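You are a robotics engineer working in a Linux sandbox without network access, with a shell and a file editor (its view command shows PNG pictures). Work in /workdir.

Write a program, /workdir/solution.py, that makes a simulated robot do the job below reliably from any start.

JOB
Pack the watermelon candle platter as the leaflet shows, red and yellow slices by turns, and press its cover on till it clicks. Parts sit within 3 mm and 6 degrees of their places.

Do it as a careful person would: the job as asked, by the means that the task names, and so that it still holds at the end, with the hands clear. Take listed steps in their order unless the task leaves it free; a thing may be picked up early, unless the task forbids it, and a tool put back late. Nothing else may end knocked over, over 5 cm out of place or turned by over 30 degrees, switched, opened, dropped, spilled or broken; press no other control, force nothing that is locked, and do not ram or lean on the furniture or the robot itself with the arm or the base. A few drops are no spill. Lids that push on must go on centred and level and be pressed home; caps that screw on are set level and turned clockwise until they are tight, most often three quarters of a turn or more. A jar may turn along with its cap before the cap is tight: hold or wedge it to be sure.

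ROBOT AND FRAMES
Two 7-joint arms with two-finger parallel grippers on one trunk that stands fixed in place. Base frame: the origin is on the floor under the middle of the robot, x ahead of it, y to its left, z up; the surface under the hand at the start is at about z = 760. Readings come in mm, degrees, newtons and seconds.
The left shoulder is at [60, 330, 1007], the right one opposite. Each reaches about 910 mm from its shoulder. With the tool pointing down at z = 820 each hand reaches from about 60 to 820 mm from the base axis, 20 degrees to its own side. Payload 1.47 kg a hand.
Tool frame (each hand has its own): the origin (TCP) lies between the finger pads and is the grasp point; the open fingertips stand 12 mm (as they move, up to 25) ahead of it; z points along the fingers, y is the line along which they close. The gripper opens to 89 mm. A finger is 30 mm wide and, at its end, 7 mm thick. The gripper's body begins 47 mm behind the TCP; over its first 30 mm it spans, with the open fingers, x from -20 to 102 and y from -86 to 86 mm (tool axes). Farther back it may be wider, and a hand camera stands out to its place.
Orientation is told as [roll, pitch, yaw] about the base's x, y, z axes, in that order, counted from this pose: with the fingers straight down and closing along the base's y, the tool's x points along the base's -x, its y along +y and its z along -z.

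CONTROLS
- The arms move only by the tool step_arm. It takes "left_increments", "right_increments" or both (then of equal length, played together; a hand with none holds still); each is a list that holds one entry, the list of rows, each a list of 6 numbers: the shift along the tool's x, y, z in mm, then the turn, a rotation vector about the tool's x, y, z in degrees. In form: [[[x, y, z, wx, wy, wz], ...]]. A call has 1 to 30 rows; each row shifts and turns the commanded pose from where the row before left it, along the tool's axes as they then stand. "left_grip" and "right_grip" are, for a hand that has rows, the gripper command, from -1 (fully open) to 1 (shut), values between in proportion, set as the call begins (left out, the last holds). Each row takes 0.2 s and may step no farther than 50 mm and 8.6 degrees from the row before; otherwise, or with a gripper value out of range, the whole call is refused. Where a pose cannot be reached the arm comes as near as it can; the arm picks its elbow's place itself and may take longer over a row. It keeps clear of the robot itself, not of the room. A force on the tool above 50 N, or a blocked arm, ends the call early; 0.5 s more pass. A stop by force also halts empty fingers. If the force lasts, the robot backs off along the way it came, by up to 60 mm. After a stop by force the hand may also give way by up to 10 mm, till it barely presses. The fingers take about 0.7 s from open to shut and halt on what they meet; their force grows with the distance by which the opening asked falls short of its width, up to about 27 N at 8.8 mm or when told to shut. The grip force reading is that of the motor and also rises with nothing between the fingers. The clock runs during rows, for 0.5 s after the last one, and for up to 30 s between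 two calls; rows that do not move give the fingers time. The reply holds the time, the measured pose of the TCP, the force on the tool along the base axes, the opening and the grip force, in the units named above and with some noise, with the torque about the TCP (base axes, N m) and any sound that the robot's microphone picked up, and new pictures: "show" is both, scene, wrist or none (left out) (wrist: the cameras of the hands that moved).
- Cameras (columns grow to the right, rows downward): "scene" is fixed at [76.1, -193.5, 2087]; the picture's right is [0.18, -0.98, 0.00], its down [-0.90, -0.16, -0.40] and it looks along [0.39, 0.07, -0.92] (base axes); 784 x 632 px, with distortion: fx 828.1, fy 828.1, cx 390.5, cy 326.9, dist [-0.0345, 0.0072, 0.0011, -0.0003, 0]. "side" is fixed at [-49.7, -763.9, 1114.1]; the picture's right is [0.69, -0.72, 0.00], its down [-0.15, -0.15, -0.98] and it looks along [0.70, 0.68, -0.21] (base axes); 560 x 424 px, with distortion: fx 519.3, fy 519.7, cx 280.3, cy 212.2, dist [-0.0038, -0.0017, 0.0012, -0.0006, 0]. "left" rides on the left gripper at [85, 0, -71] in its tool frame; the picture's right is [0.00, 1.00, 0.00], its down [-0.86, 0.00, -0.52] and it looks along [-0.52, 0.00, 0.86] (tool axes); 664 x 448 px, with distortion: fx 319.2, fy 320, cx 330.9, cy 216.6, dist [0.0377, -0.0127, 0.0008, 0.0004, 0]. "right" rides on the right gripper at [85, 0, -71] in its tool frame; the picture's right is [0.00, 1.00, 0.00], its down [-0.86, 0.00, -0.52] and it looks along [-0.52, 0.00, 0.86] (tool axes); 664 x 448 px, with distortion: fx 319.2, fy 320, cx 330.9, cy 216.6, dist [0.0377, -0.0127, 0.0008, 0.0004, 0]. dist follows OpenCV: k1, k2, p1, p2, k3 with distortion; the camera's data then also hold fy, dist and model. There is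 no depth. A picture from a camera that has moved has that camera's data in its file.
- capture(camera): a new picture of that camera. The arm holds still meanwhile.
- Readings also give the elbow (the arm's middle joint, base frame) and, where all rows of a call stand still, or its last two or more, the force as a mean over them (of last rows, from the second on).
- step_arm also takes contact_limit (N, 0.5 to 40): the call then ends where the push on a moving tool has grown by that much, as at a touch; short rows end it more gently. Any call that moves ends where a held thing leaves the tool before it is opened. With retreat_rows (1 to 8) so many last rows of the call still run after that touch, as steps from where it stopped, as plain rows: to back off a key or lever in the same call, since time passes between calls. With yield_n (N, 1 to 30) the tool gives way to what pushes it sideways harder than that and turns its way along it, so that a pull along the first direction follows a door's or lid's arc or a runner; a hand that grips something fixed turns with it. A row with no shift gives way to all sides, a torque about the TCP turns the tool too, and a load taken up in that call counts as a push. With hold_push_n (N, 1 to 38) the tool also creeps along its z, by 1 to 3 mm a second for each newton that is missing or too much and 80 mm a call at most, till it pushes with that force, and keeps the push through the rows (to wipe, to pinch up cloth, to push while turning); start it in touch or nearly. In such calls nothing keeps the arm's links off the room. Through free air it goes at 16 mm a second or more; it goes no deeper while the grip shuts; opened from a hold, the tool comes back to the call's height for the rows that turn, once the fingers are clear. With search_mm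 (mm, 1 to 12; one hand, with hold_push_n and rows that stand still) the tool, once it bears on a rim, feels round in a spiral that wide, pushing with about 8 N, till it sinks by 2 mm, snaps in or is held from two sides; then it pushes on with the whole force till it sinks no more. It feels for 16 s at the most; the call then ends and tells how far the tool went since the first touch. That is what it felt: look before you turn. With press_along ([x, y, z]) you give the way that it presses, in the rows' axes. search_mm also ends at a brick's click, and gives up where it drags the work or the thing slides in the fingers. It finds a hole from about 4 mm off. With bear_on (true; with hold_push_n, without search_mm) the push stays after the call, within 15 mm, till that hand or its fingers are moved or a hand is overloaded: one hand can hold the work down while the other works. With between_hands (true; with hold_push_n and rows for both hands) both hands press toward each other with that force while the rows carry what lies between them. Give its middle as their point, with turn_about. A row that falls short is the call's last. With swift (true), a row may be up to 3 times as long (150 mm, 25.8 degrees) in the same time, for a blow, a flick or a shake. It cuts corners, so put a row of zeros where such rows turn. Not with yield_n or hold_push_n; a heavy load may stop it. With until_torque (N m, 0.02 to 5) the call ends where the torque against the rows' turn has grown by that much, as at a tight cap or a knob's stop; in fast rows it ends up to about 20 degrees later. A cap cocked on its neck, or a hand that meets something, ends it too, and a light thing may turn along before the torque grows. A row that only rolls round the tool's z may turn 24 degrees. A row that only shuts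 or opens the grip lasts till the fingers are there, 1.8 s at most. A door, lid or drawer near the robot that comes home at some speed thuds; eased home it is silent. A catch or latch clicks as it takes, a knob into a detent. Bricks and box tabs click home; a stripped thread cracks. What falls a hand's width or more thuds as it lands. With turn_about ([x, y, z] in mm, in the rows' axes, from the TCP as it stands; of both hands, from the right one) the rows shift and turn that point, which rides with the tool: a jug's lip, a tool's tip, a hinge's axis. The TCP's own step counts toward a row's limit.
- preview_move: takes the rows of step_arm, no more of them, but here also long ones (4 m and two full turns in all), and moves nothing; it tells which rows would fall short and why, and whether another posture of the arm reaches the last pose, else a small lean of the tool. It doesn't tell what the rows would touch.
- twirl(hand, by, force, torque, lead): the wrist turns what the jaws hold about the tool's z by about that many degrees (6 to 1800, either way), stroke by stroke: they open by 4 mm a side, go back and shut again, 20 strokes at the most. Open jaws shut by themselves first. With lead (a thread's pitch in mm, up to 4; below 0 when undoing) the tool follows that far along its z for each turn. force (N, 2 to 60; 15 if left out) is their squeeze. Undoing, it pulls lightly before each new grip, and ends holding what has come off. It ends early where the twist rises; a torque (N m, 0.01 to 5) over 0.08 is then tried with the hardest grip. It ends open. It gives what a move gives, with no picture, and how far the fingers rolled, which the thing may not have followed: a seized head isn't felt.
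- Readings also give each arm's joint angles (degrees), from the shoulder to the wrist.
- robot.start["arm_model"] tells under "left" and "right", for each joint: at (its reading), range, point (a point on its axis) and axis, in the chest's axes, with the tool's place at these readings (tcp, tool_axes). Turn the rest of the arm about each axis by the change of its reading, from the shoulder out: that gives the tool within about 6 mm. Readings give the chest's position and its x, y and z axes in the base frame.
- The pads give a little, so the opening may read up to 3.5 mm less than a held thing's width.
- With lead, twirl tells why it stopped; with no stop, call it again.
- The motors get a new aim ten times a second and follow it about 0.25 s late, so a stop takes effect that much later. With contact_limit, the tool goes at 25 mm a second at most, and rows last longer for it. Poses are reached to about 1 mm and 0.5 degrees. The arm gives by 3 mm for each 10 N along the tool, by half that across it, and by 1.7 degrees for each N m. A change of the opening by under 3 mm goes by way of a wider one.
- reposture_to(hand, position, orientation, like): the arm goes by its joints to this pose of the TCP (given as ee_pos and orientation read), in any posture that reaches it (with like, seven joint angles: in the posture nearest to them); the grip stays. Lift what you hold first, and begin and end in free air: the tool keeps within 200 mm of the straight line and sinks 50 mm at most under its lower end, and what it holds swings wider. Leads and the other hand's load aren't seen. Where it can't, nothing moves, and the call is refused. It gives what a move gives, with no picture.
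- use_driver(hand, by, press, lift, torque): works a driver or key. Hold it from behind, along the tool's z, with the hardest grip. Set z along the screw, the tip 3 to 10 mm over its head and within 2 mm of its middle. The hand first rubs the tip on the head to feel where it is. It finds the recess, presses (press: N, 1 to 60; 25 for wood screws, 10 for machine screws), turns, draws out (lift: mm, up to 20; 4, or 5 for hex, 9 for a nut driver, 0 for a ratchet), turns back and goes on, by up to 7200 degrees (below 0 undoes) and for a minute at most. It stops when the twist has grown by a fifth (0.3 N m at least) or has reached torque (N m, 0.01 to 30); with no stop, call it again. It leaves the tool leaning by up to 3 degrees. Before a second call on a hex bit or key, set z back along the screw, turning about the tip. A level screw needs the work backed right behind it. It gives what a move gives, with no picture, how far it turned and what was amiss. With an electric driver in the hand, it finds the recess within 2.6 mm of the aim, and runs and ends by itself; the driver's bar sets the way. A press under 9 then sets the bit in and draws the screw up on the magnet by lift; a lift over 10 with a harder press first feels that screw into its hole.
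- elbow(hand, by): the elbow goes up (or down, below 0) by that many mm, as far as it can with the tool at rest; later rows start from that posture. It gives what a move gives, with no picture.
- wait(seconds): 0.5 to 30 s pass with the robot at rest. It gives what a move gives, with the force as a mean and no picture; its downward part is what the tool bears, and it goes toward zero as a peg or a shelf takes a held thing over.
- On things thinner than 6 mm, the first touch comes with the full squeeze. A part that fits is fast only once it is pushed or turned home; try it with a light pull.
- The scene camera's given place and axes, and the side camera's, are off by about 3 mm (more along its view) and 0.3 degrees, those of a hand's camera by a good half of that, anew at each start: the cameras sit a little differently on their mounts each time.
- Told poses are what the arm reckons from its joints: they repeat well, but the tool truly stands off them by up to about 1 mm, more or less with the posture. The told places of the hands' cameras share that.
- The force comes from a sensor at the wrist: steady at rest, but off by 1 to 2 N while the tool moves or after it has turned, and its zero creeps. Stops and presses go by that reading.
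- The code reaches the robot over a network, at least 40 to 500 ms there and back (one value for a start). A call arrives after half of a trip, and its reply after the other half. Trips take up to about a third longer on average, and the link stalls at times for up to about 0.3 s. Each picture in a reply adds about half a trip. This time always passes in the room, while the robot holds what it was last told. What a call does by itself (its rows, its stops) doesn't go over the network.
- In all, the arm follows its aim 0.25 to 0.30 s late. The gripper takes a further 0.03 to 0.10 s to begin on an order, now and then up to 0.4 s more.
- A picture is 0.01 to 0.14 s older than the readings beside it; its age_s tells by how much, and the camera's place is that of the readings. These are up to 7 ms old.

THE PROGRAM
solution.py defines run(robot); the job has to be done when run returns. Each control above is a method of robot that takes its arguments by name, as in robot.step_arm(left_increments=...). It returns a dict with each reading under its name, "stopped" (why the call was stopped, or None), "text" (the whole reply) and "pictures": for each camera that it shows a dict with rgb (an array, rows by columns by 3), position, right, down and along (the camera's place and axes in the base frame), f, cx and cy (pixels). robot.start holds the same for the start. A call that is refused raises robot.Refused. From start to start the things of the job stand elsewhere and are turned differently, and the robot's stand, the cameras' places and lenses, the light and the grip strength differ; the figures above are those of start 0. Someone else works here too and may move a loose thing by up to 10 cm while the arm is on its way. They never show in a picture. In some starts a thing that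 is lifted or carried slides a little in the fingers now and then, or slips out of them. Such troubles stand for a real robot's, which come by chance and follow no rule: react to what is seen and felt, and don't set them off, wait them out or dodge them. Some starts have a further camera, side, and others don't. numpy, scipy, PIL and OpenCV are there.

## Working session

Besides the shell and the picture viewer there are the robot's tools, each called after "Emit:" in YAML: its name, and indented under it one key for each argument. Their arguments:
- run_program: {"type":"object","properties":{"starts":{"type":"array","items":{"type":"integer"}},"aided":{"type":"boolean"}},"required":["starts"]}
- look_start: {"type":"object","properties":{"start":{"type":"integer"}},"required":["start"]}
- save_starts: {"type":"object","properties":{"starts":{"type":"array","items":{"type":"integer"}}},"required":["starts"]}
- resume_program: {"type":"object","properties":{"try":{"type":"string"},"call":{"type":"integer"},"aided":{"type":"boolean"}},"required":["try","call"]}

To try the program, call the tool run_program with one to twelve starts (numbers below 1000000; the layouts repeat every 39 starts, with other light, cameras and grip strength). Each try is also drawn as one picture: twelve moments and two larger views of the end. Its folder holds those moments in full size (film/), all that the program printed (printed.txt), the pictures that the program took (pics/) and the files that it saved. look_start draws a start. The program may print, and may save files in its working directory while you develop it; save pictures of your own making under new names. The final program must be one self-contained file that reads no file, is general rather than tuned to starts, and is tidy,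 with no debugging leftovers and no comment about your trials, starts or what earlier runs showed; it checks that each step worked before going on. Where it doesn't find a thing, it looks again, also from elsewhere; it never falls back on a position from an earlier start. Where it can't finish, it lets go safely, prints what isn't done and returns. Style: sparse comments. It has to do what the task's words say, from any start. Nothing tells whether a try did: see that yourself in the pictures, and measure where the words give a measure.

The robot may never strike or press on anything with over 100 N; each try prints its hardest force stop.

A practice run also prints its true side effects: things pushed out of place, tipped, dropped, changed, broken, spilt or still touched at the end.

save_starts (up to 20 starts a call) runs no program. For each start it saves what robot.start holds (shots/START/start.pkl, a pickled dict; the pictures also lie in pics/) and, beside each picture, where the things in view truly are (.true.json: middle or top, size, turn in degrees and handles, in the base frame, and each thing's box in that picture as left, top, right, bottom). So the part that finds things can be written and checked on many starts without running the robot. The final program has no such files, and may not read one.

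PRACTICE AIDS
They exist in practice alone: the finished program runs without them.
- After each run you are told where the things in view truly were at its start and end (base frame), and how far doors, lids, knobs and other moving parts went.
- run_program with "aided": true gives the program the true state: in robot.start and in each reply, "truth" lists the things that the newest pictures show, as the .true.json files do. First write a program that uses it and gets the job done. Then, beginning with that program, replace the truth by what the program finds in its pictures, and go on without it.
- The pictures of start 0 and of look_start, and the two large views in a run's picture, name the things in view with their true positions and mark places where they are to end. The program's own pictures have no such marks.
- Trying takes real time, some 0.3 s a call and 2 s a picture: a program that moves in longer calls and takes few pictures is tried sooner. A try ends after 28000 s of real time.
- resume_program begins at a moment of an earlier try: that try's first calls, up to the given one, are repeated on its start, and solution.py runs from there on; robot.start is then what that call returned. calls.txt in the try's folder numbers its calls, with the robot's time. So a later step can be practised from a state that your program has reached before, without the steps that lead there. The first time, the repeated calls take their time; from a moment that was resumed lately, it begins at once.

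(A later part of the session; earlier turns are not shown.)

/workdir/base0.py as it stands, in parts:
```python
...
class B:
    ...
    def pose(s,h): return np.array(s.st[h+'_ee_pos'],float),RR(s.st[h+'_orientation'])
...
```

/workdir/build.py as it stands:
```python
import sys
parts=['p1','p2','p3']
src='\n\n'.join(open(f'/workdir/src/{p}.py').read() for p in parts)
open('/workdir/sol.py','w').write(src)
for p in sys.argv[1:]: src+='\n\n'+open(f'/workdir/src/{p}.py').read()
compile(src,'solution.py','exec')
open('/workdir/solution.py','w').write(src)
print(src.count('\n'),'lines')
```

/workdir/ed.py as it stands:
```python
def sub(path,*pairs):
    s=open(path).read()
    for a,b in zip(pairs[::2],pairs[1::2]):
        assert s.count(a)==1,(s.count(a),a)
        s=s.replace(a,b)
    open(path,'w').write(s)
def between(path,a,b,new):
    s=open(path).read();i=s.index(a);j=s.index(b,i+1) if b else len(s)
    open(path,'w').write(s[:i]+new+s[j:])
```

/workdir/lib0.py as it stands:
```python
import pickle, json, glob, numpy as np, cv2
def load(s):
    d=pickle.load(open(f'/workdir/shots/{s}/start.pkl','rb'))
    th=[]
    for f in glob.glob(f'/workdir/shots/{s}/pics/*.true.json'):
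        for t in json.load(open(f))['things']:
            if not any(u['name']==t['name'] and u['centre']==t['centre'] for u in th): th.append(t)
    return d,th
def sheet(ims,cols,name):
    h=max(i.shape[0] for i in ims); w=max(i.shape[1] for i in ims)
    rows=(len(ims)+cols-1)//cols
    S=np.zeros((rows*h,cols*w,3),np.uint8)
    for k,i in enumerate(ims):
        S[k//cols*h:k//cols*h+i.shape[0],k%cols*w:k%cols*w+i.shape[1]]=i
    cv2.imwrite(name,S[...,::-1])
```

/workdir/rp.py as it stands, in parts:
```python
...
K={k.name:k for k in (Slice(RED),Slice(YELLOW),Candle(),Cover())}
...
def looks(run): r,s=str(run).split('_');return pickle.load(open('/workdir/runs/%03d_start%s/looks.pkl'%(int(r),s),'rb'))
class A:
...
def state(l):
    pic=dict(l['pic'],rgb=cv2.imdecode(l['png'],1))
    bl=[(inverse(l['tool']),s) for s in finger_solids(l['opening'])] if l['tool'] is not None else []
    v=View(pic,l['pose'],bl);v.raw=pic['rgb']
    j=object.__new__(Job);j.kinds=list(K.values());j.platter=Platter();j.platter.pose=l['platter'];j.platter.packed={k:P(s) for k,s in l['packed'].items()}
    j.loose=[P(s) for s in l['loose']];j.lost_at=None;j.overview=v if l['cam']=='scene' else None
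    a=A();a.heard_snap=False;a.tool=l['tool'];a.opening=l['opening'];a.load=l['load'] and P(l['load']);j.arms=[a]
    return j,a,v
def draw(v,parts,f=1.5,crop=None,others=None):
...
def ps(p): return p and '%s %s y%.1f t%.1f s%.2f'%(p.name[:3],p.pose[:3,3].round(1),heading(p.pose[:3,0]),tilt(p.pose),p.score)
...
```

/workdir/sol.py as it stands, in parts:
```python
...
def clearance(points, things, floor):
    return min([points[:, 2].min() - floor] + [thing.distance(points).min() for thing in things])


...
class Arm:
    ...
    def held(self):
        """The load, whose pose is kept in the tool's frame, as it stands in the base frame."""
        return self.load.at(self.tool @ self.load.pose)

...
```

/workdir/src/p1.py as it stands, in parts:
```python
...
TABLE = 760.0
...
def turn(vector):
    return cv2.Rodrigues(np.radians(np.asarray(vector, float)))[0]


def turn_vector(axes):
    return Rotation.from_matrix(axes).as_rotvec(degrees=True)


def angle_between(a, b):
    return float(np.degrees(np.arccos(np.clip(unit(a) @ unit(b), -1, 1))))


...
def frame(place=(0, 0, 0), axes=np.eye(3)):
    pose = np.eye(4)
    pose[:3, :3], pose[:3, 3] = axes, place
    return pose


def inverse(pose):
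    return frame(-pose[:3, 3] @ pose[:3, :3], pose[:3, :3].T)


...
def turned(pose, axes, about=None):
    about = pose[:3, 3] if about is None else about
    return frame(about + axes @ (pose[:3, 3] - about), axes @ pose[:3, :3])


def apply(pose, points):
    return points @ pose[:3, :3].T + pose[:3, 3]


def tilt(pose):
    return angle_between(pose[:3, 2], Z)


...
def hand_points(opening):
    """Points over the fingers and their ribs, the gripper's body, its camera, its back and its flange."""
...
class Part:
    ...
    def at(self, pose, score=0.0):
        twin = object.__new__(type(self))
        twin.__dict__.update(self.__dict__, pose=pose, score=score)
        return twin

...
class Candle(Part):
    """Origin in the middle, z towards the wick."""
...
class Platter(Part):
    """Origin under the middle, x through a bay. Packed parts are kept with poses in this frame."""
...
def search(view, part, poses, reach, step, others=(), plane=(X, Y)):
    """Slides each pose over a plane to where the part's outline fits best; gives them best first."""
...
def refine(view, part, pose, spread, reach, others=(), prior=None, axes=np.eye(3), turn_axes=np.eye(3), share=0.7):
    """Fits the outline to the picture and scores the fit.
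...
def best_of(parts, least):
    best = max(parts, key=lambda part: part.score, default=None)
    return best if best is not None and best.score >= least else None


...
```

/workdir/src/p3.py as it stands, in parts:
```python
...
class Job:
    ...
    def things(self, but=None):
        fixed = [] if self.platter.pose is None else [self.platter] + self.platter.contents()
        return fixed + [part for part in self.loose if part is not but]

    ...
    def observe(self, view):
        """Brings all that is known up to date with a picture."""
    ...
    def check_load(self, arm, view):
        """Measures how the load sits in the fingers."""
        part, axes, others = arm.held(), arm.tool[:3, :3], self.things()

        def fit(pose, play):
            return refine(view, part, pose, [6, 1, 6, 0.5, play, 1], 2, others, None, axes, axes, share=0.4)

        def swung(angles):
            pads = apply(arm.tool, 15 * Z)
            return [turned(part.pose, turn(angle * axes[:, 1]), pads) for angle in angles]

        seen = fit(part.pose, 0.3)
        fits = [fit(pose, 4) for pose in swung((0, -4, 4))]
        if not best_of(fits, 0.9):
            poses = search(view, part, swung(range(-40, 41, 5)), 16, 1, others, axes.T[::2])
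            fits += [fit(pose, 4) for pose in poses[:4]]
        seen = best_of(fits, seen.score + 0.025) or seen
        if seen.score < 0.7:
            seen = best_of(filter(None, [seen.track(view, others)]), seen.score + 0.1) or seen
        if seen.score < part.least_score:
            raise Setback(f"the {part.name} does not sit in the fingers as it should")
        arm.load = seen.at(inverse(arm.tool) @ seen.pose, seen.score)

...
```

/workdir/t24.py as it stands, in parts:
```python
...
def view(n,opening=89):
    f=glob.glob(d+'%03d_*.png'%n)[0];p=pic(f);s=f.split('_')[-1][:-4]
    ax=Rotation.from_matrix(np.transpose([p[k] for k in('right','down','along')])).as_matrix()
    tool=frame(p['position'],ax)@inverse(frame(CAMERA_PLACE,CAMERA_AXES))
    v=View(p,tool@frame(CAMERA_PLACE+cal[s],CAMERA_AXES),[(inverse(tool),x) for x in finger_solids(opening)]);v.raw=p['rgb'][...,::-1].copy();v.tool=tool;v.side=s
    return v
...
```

```bash
cd /workdir && export OMP_NUM_THREADS=1 OPENBLAS_NUM_THREADS=1 && cat > t26.py <<'E'
from t24 import *
j=object.__new__(Job);j.kinds=list(K.values());j.platter=Platter();j.platter.pose=frame([530.9,-141.4,760],turn(-71.5*Z));j.loose=[];j.lost_at=None;j.overview=None
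for k in range(6): s=j.kinds[(k+1)%2];j.platter.packed[k]=s.at(s.seat(k))
a=A();a.heard_snap=False;a.load=None;j.arms=[a]
ims=[]
for n in (353,362,365):
    v=view(n,36 if n>353 else 89);a.tool=v.tool
    if n==362: a.load=j.kinds[2].at(inverse(Candle.holds[0]))
    if a.load:
        old=a.load.pose;j.check_load(a,v);print(n,v.tool[:3,3],tilt(v.tool),(a.load.pose-old)[:3,3],turn_vector(a.load.pose[:3,:3]@old[:3,:3].T),a.load.score,ps(a.held()))
    j.observe(v)
    print(ps(j.platter),{k:(inverse(p.seat(k))@p.pose)[:3,3] for k,p in j.platter.packed.items()})
    if a.load:
        seat=min((a.load.seat(0)@t for t in a.load.twists),key=lambda s:np.linalg.norm(turn_vector((inverse(v.tool)@j.platter.pose@s@inverse(a.load.pose))[:3,:3])))
        aim=j.platter.pose@seat@inverse(a.load.pose)
        print('room',clearance(apply(aim,hand_points(36)),j.things(),TABLE),aim[:3,3])
    ims.append(draw(v,[j.platter]+([a.held()] if a.load else []),1))
sheet(ims,3,'v/a.png')
E
python3 t26.py
```

```text
pla [ 531.  -141.2  760.4] y-71.9 t0.1 s0.79 {0: array([-0.53, -0.26,  0.02]), 1: array([-0.16, -0.51,  0.01]), 2: array([ 0.2 , -0.04,  0.02]), 3: array([-0.01,  0.11, -0.  ]), 4: array([0., 0., 0.]), 5: array([ 0.22,  0.45, -0.  ])}
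362 [ 530.57 -140.85  883.8 ] 179.41717542028294 [-0.21 -0.1   4.31] [-0.04 -0.32 -0.  ] 0.9341799892033483 whi [ 530.5 -141.2  845.9] y108.4 t0.7 s0.00
pla [ 531.  -140.7  760.2] y-72.1 t0.0 s0.85 {0: array([-0.53, -0.03,  0.  ]), 1: array([-0.05, -0.51,  0.01]), 2: array([0.17, 0.09, 0.01]), 3: array([ 0.04,  0.3 , -0.  ]), 4: array([0., 0., 0.]), 5: array([ 0.22,  0.45, -0.  ])}
room 8.208631879210884 [ 531.04 -140.86  839.13]
365 [ 533.63 -139.81  853.6 ] 178.58259086160544 [-4.35  0.11 -1.31] [ 0.01 33.45 -0.01] 0.8959527200835586 whi [ 528.5 -141.7  817.1] y108.5 t31.7 s0.00
pla [ 530.8 -140.9  760.5] y-72.1 t0.0 s0.85 {0: array([-0.51,  0.  , -0.01]), 1: array([-0.04, -0.49,  0.01]), 2: array([0.15, 0.11, 0.01]), 3: array([ 0.05,  0.31, -0.01]), 4: array([0., 0., 0.]), 5: array([ 0.22,  0.45, -0.  ])}
room -5.640810337376138 [ 553.46 -133.6   829.67]
```

View /workdir/v/a.png

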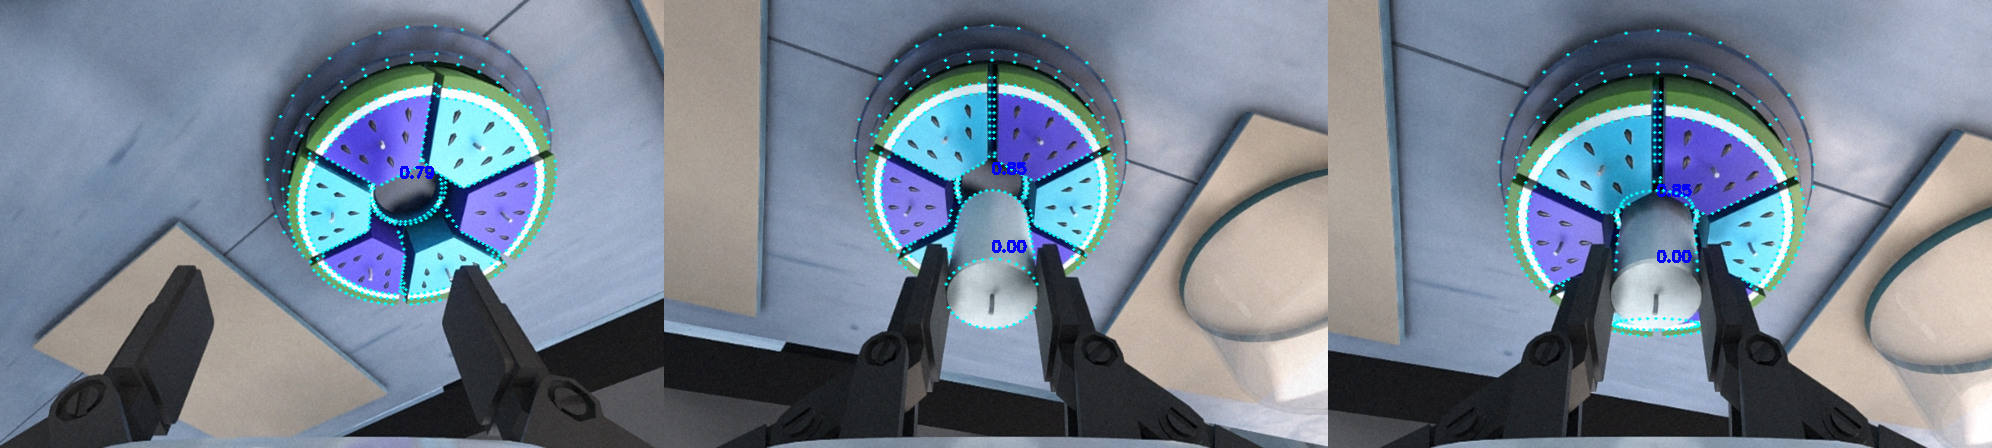

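```bash
cd /workdir && export OMP_NUM_THREADS=1 OPENBLAS_NUM_THREADS=1 && cat > t27.py <<'E'
import glob,sys
from rp import *
for f in sorted(glob.glob('runs/01[3468]_*/looks.pkl')):
    for i,l in enumerate(pickle.load(open(f,'rb'))):
        if not l['load']: continue
        j,arm,view=state(l)
        part, axes, others = arm.held(), arm.tool[:3, :3], j.things()
        def fit(pose, play): return refine(view, part, pose, [6, 1, 6, 0.5, play, 1], 2, others, None, axes, axes, share=0.4)
        def swung(angles):
            pads = apply(arm.tool, 15 * Z)
            return [turned(part.pose, turn(angle * axes[:, 1]), pads) for angle in angles]
        seen = fit(part.pose, 0.3)
        if seen.score>.9: continue
        fits = [fit(pose, 4) for pose in swung((0, -4, 4))]
        near=best_of(fits,0);far=None
        if near.score<.9:
            poses = search(view, part, swung(range(-40, 41, 5)), 16, 1, others, axes.T[::2])
            far=best_of([fit(pose, 4) for pose in poses[:4]],0)
        def dd(p): return p and '%.2f d%.0f a%.0f'%(p.score,np.linalg.norm((p.pose-part.pose)[:3,3]),angle_between(p.pose[:3,2],part.pose[:3,2]))
        if max(near.score,far.score if far else 0)>seen.score+.025 or seen.score<.75: print(f[5:-10],i,part.name[:3],'z%.0f'%arm.tool[2,3],dd(seen),'|',dd(near),'|',dd(far),flush=True)
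E
timeout 560 python3 t27.py > o.txt; wc -l o.txt; sort -k3,3 o.txt | sed 's/_start/_/' | head -120
```

```text
47 o.txt
013_144 50 cov z942 0.87 d3 a0 | 0.91 d3 a1 | None
016_1000 40 cov z883 0.83 d0 a0 | 0.87 d0 a0 | 0.87 d0 a0
016_10009 49 cov z941 0.86 d0 a0 | 0.88 d0 a0 | 0.84 d0 a0
016_5004 40 cov z884 0.88 d0 a0 | 0.91 d0 a0 | None
016_7006 54 cov z884 0.84 d1 a0 | 0.87 d1 a0 | 0.84 d1 a0
013_139 14 red z861 0.83 d1 a0 | 0.87 d1 a2 | 0.87 d1 a2
013_144 18 red z862 0.81 d2 a0 | 0.99 d1 a3 | None
014_172 13 red z861 0.80 d3 a0 | 0.99 d1 a2 | None
014_173 4 red z862 0.19 d2 a0 | 0.29 d6 a8 | 0.98 d6 a1
014_178 9 red z862 0.80 d4 a0 | 0.98 d1 a3 | None
016_7006 8 red z863 0.67 d1 a0 | 0.90 d3 a3 | 0.90 d3 a3
016_8007 10 red z862 0.80 d3 a0 | 0.96 d1 a2 | None
013_132 36 whi z849 0.82 d1 a1 | 0.80 d0 a1 | 0.88 d3 a27
013_135 34 whi z849 0.83 d1 a0 | 0.87 d0 a1 | 0.87 d0 a1
013_136 33 whi z886 0.59 d3 a0 | 0.69 d5 a4 | 1.00 d6 a2
013_136 34 whi z854 0.73 d2 a0 | 0.75 d2 a0 | 0.83 d2 a10
013_139 43 whi z849 0.80 d1 a0 | 0.80 d1 a0 | 0.83 d3 a30
013_139 49 whi z850 0.82 d1 a0 | 0.85 d2 a2 | 0.87 d2 a2
013_142 35 whi z848 0.87 d1 a0 | 0.89 d0 a1 | 0.91 d1 a3
013_143 36 whi z848 0.89 d0 a0 | 0.91 d0 a1 | None
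013_145 34 whi z847 0.89 d1 a0 | 0.92 d0 a1 | None
013_150 41 whi z847 0.89 d1 a0 | 0.89 d1 a0 | 0.92 d2 a2
014_154 40 whi z816 0.69 d2 a0 | 0.82 d2 a1 | 0.80 d2 a2
014_154 45 whi z849 0.88 d1 a1 | 0.93 d0 a2 | None
014_155 39 whi z848 0.77 d1 a0 | 0.78 d2 a2 | 0.79 d1 a4
014_160 34 whi z846 0.69 d2 a0 | 0.83 d0 a1 | 0.82 d0 a1
014_172 37 whi z825 0.75 d1 a0 | 0.88 d1 a1 | 0.88 d2 a2
014_183 34 whi z848 0.82 d0 a0 | 0.87 d0 a1 | 0.84 d0 a1
014_186 34 whi z848 0.86 d1 a0 | 0.87 d1 a0 | 0.89 d2 a2
016_10009 44 whi z885 0.44 d3 a0 | 0.64 d3 a9 | 0.94 d9 a2
016_10009 45 whi z857 0.81 d2 a0 | 0.81 d3 a1 | 0.89 d2 a3
016_4003 41 whi z849 0.88 d1 a0 | 0.88 d1 a0 | 0.91 d2 a2
016_7006 48 whi z885 0.65 d5 a0 | 0.98 d7 a4 | None
016_7006 49 whi z852 0.88 d4 a0 | 0.91 d3 a3 | None
013_137 20 yel z824 0.75 d0 a0 | 0.75 d0 a0 | 0.76 d1 a1
013_139 22 yel z862 0.84 d6 a1 | 0.90 d5 a2 | None
013_142 30 yel z824 0.72 d0 a0 | 0.72 d0 a0 | 0.72 d0 a0
013_146 20 yel z824 0.74 d0 a0 | 0.75 d0 a0 | 0.75 d0 a0
013_150 20 yel z825 0.12 d3 a0 | 0.75 d5 a1 | 0.75 d5 a1
014_151 37 yel z862 0.12 d1 a0 | 0.13 d4 a6 | 0.99 d16 a2
014_154 21 yel z825 0.73 d0 a0 | 0.73 d0 a0 | 0.73 d1 a0
014_183 23 yel z862 0.81 d3 a0 | 0.98 d0 a2 | None
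016_1000 29 yel z861 0.74 d0 a0 | 0.74 d0 a0 | 0.74 d0 a0
016_1000 30 yel z825 0.69 d0 a0 | 0.69 d1 a0 | 0.69 d0 a0
016_7006 32 yel z825 0.73 d0 a0 | 0.74 d1 a0 | 0.74 d1 a0
016_7006 38 yel z861 0.16 d4 a0 | 0.80 d5 a2 | 0.80 d5 a2
016_7006 44 yel z825 0.72 d0 a0 | 0.72 d0 a0 | 0.72 d1 a0
```

```bash
cd /workdir && export OMP_NUM_THREADS=1 OPENBLAS_NUM_THREADS=1 && cat > e1.py <<'E'
from ed import sub
sub('src/p3.py','''        seen = fit(part.pose, 0.3)
        fits = [fit(pose, 4) for pose in swung((0, -4, 4))]
        if not best_of(fits, 0.9):
''','''        def credit(fitted):
            return fitted.score - min(0.015 * angle_between(fitted.pose[:3, 2], part.pose[:3, 2]), 0.18)

        fits = [fit(part.pose, 0.3)] + [fit(pose, 4) for pose in swung((0, -4, 4))]
        if not best_of(fits, 0.9):
''','''        seen = best_of(fits, seen.score + 0.025) or seen
''','''        seen = max(fits, key=credit)
''')
E
python3 e1.py && python3 build.py dev && python3 t26.py | grep -v ^pla
```

```text
1611 lines
362 [ 530.57 -140.85  883.8 ] 179.41717542028294 [-1.57 -0.04  5.56] [ 0.    1.75 -0.  ] 0.9583333333333334 whi [ 529.2 -141.7  844.6] y108.4 t1.9 s0.00
room 9.038809951718463 [ 533.65 -139.94  840.32]
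365 [ 533.63 -139.81  853.6 ] 178.58259086160544 [-3.01  0.07 -2.54] [ 0.01 31.27 -0.01] 0.9038950109935767 whi [ 528.5 -141.7  817.1] y108.5 t31.6 s0.00
room -5.607740350538734 [ 553.43 -133.58  829.72]
```

```bash
cd /workdir && export OMP_NUM_THREADS=1 OPENBLAS_NUM_THREADS=1 && sed -i "s/v.raw=p\['rgb'\]\[...,::-1\].copy()/v.raw=p['rgb']/" t24.py && cat > t28.py <<'E'
from t24 import *
j=object.__new__(Job);j.kinds=list(K.values());j.platter=Platter();j.platter.pose=frame([530.9,-141.4,760],turn(-71.5*Z));j.loose=[];j.lost_at=None;j.overview=None
for k in range(6): s=j.kinds[(k+1)%2];j.platter.packed[k]=s.at(s.seat(k))
arm=A();arm.heard_snap=False;arm.load=None;j.arms=[arm]
v=view(362,36);arm.tool=v.tool;arm.load=j.kinds[2].at(inverse(Candle.holds[0]));j.check_load(arm,v);j.observe(v)
ims=[draw(v,[arm.held()],2.6,(arm.held().pose[:3,3],240),j.things())]
v=view(365,36);arm.tool=v.tool
part, axes, others = arm.held(), arm.tool[:3, :3], j.things()
def fit(pose, play): return refine(v, part, pose, [6, 1, 6, 0.5, play, 1], 2, others, None, axes, axes, share=0.4)
def swung(angles):
    pads = apply(arm.tool, 15 * Z)
    return [turned(part.pose, turn(angle * axes[:, 1]), pads) for angle in angles]
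def dd(p): return p and '%.2f d%s a%.0f'%(p.score,(p.pose-part.pose)[:3,3].round(1),angle_between(p.pose[:3,2],part.pose[:3,2]))
fits=[fit(part.pose,.3)]+[fit(p,4) for p in swung((0,-4,4))]
poses = search(v, part, swung(range(-40, 41, 5)), 16, 1, others, axes.T[::2])
fits+=[fit(p,4) for p in poses[:17]]
for f in fits:print(dd(f))
for p in (part,fits[0],best_of(fits,0)): ims.append(draw(v,[p],2.6,(part.pose[:3,3],240),others))
sheet(ims,4,'v/a.png')
E
python3 t28.py
```

```text
0.67 d[0.5 0.2 0.5] a0
0.67 d[0.9 0.3 0.5] a1
0.60 d[1.3 0.4 2.5] a1
0.68 d[1.  0.3 0.5] a1
0.58 d[2.8 0.7 3.8] a3
0.71 d[1.  0.3 2.4] a5
0.70 d[1.3 0.4 4.7] a1
0.90 d[-2.8 -1.   2.6] a31
0.73 d[-1.9 -0.3  4.4] a35
0.62 d[3.9 1.  3.7] a7
0.73 d[0.9 0.2 2.5] a9
0.80 d[0.7 0.2 2.9] a17
0.77 d[0.8 0.3 3. ] a17
0.83 d[ 0.2 -0.1  3.7] a24
0.51 d[-2.7 -0.8  1.3] a15
0.55 d[3.3 0.8 8.1] a22
0.51 d[ 6.6  2.4 -6.5] a23
0.56 d[-3.1 -1.3  5.2] a38
0.45 d[ -3.1  -1.9 -10.6] a30
0.50 d[-31.1 -10.4  -9. ] a40
0.56 d[-24.   -8.   -5.1] a36
```

View /workdir/v/a.png

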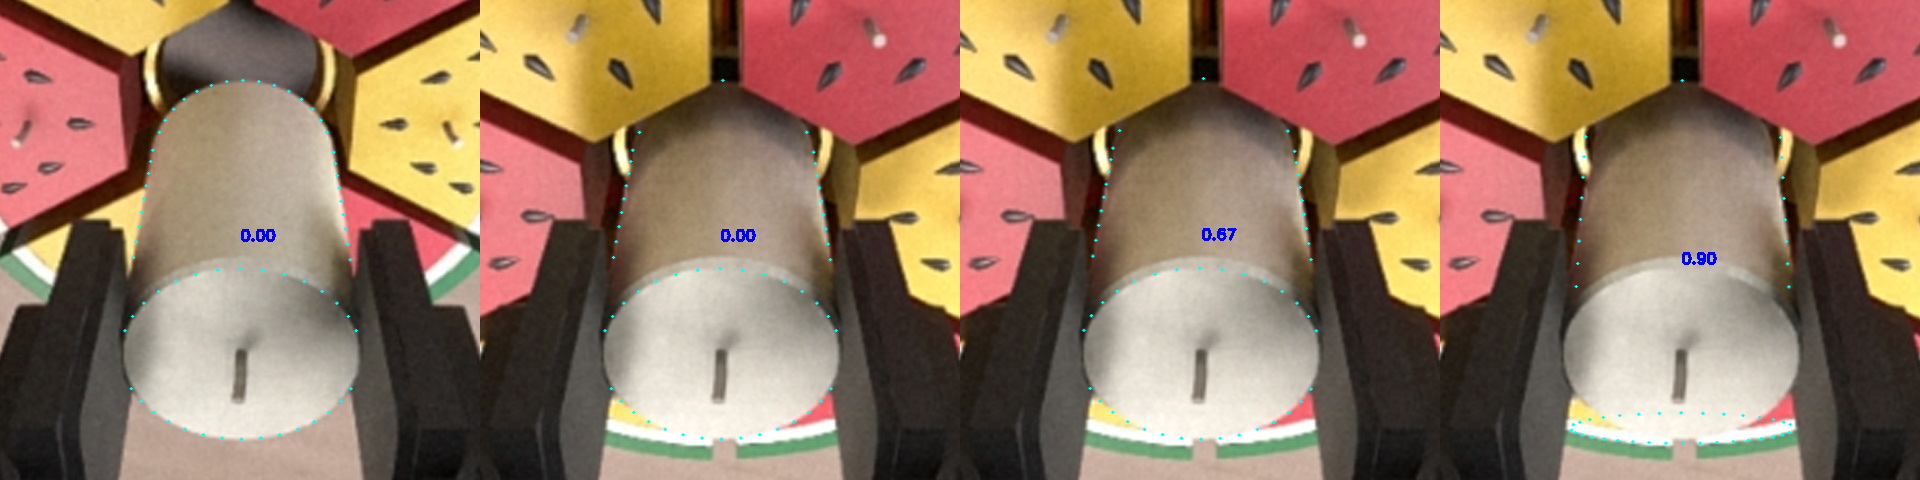

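```bash
cd /workdir && export OMP_NUM_THREADS=1 OPENBLAS_NUM_THREADS=1 && sed -i 's/part.pose\[:3, 2\]), 0.18)/part.pose[:3, 2]), 0.32)/' src/p3.py && python3 build.py dev && python3 t26.py | grep -v ^pla; grep -n "PLAN\|SETBACK" runs/016_start3002/log.txt | tail -8; grep -n "whi \[" runs/016_start3002/log.txt | grep -o "^[0-9]*:\|whi \[[^|]*" | paste - - | tail -22
```

```text
1611 lines
362 [ 530.57 -140.85  883.8 ] 179.41717542028294 [-1.57 -0.04  5.56] [ 0.    1.75 -0.  ] 0.9583333333333334 whi [ 529.2 -141.7  844.6] y108.4 t1.9 s0.00
room 9.038809951718463 [ 533.65 -139.94  840.32]
365 [ 533.63 -139.81  853.6 ] 178.58259086160544 [ 0.99  0.01 -0.53] [-0.04  0.92  0.01] 0.6975570981367454 whi [ 532.2 -140.4  815. ] y108.5 t1.3 s0.00
room 8.262895986890157 [ 533.08 -140.25  840.07]
105:PLAN yel [753.3 386.8 784.8] y-167.6 t0.0 s1.00 left lean 0 open 58.0 slot 2 cost 1.8
139:PLAN yel [661.3 439.4 779.8] y-130.6 t12.4 s0.97 left lean 0 open 58.0 slot 4 cost 1.7
173:PLAN yel [507.9 255.4 781.4] y-58.1 t20.7 s0.96 left lean 30 open 58.0 slot None cost 21.1
201:PLAN yel [511.9 174.7 775.9] y-0.2 t0.0 s0.93 right lean 30 open 58.0 slot 0 cost 3.7
236:PLAN whi [ 505.8 -205.3  788.5] y-0.0 t1.6 s0.88 left lean 0 open 50.0 slot white candle cost 1.8
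242:PLAN whi [ 509.5 -178.   787.9] y0.4 t170.3 s0.68 right lean 155 open 50.0 slot None cost 30.2
248:PLAN whi [ 509.2 -178.6  795.6] y0.1 t0.0 s0.93 left lean 0 open 50.0 slot white candle cost 1.3
283:PLAN cov [ 681.3 -153.2  856.3] y0.0 t0.8 s0.64 right lean 25 open 41.7 slot cover cost 3.1
137:	whi [ 514.2 -179.   788.4] y-0.0 t0.5 s0.86 
142:	whi [ 514.2 -179.   788.4] y-0.0 t0.5 s0.86 
146:	whi [ 514.2 -179.   788.4] y-0.0 t0.5 s0.86 
156:	whi [ 514.2 -179.   788.4] y-0.0 t0.5 s0.86 
163:	whi [ 514.2 -179.   788.4] y-0.0 t0.5 s0.86 
171:	whi [ 514.2 -179.   788.4] y-0.0 t0.5 s0.86 
176:	whi [ 505.8 -205.3  788.5] y-0.0 t1.6 s0.94 
180:	whi [ 505.8 -205.3  788.5] y-0.0 t1.6 s0.94 
189:	whi [ 505.8 -205.3  788.5] y-0.0 t1.6 s0.94 
199:	whi [ 505.8 -205.3  788.5] y-0.0 t1.6 s0.88 
205:	whi [ 505.8 -205.3  788.5] y-0.0 t1.6 s0.88 
209:	whi [ 505.8 -205.3  788.5] y-0.0 t1.6 s0.88 
219:	whi [ 505.8 -205.3  788.5] y-0.0 t1.6 s0.88 
226:	whi [ 505.8 -205.3  788.5] y-0.0 t1.6 s0.88 
234:	whi [ 505.8 -205.3  788.5] y-0.0 t1.6 s0.88 
236:	whi [ 505.8 -205.3  788.5] y-0.0 t1.6 s0.88 left lean 0 open 50.0 slot white candle cost 1.8
240:	whi [ 509.5 -178.   787.9] y0.4 t170.3 s0.68 
242:	whi [ 509.5 -178.   787.9] y0.4 t170.3 s0.68 right lean 155 open 50.0 slot None cost 30.2
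246:	whi [ 509.2 -178.6  795.6] y0.1 t0.0 s0.93 
248:	whi [ 509.2 -178.6  795.6] y0.1 t0.0 s0.93 left lean 0 open 50.0 slot white candle cost 1.3
252:	whi [ 510.1 -178.2  796.1] y0.1 t0.0 s1.00 
256:	whi [ 509.9 -178.   796.1] y0.1 t0.0 s1.00 
```

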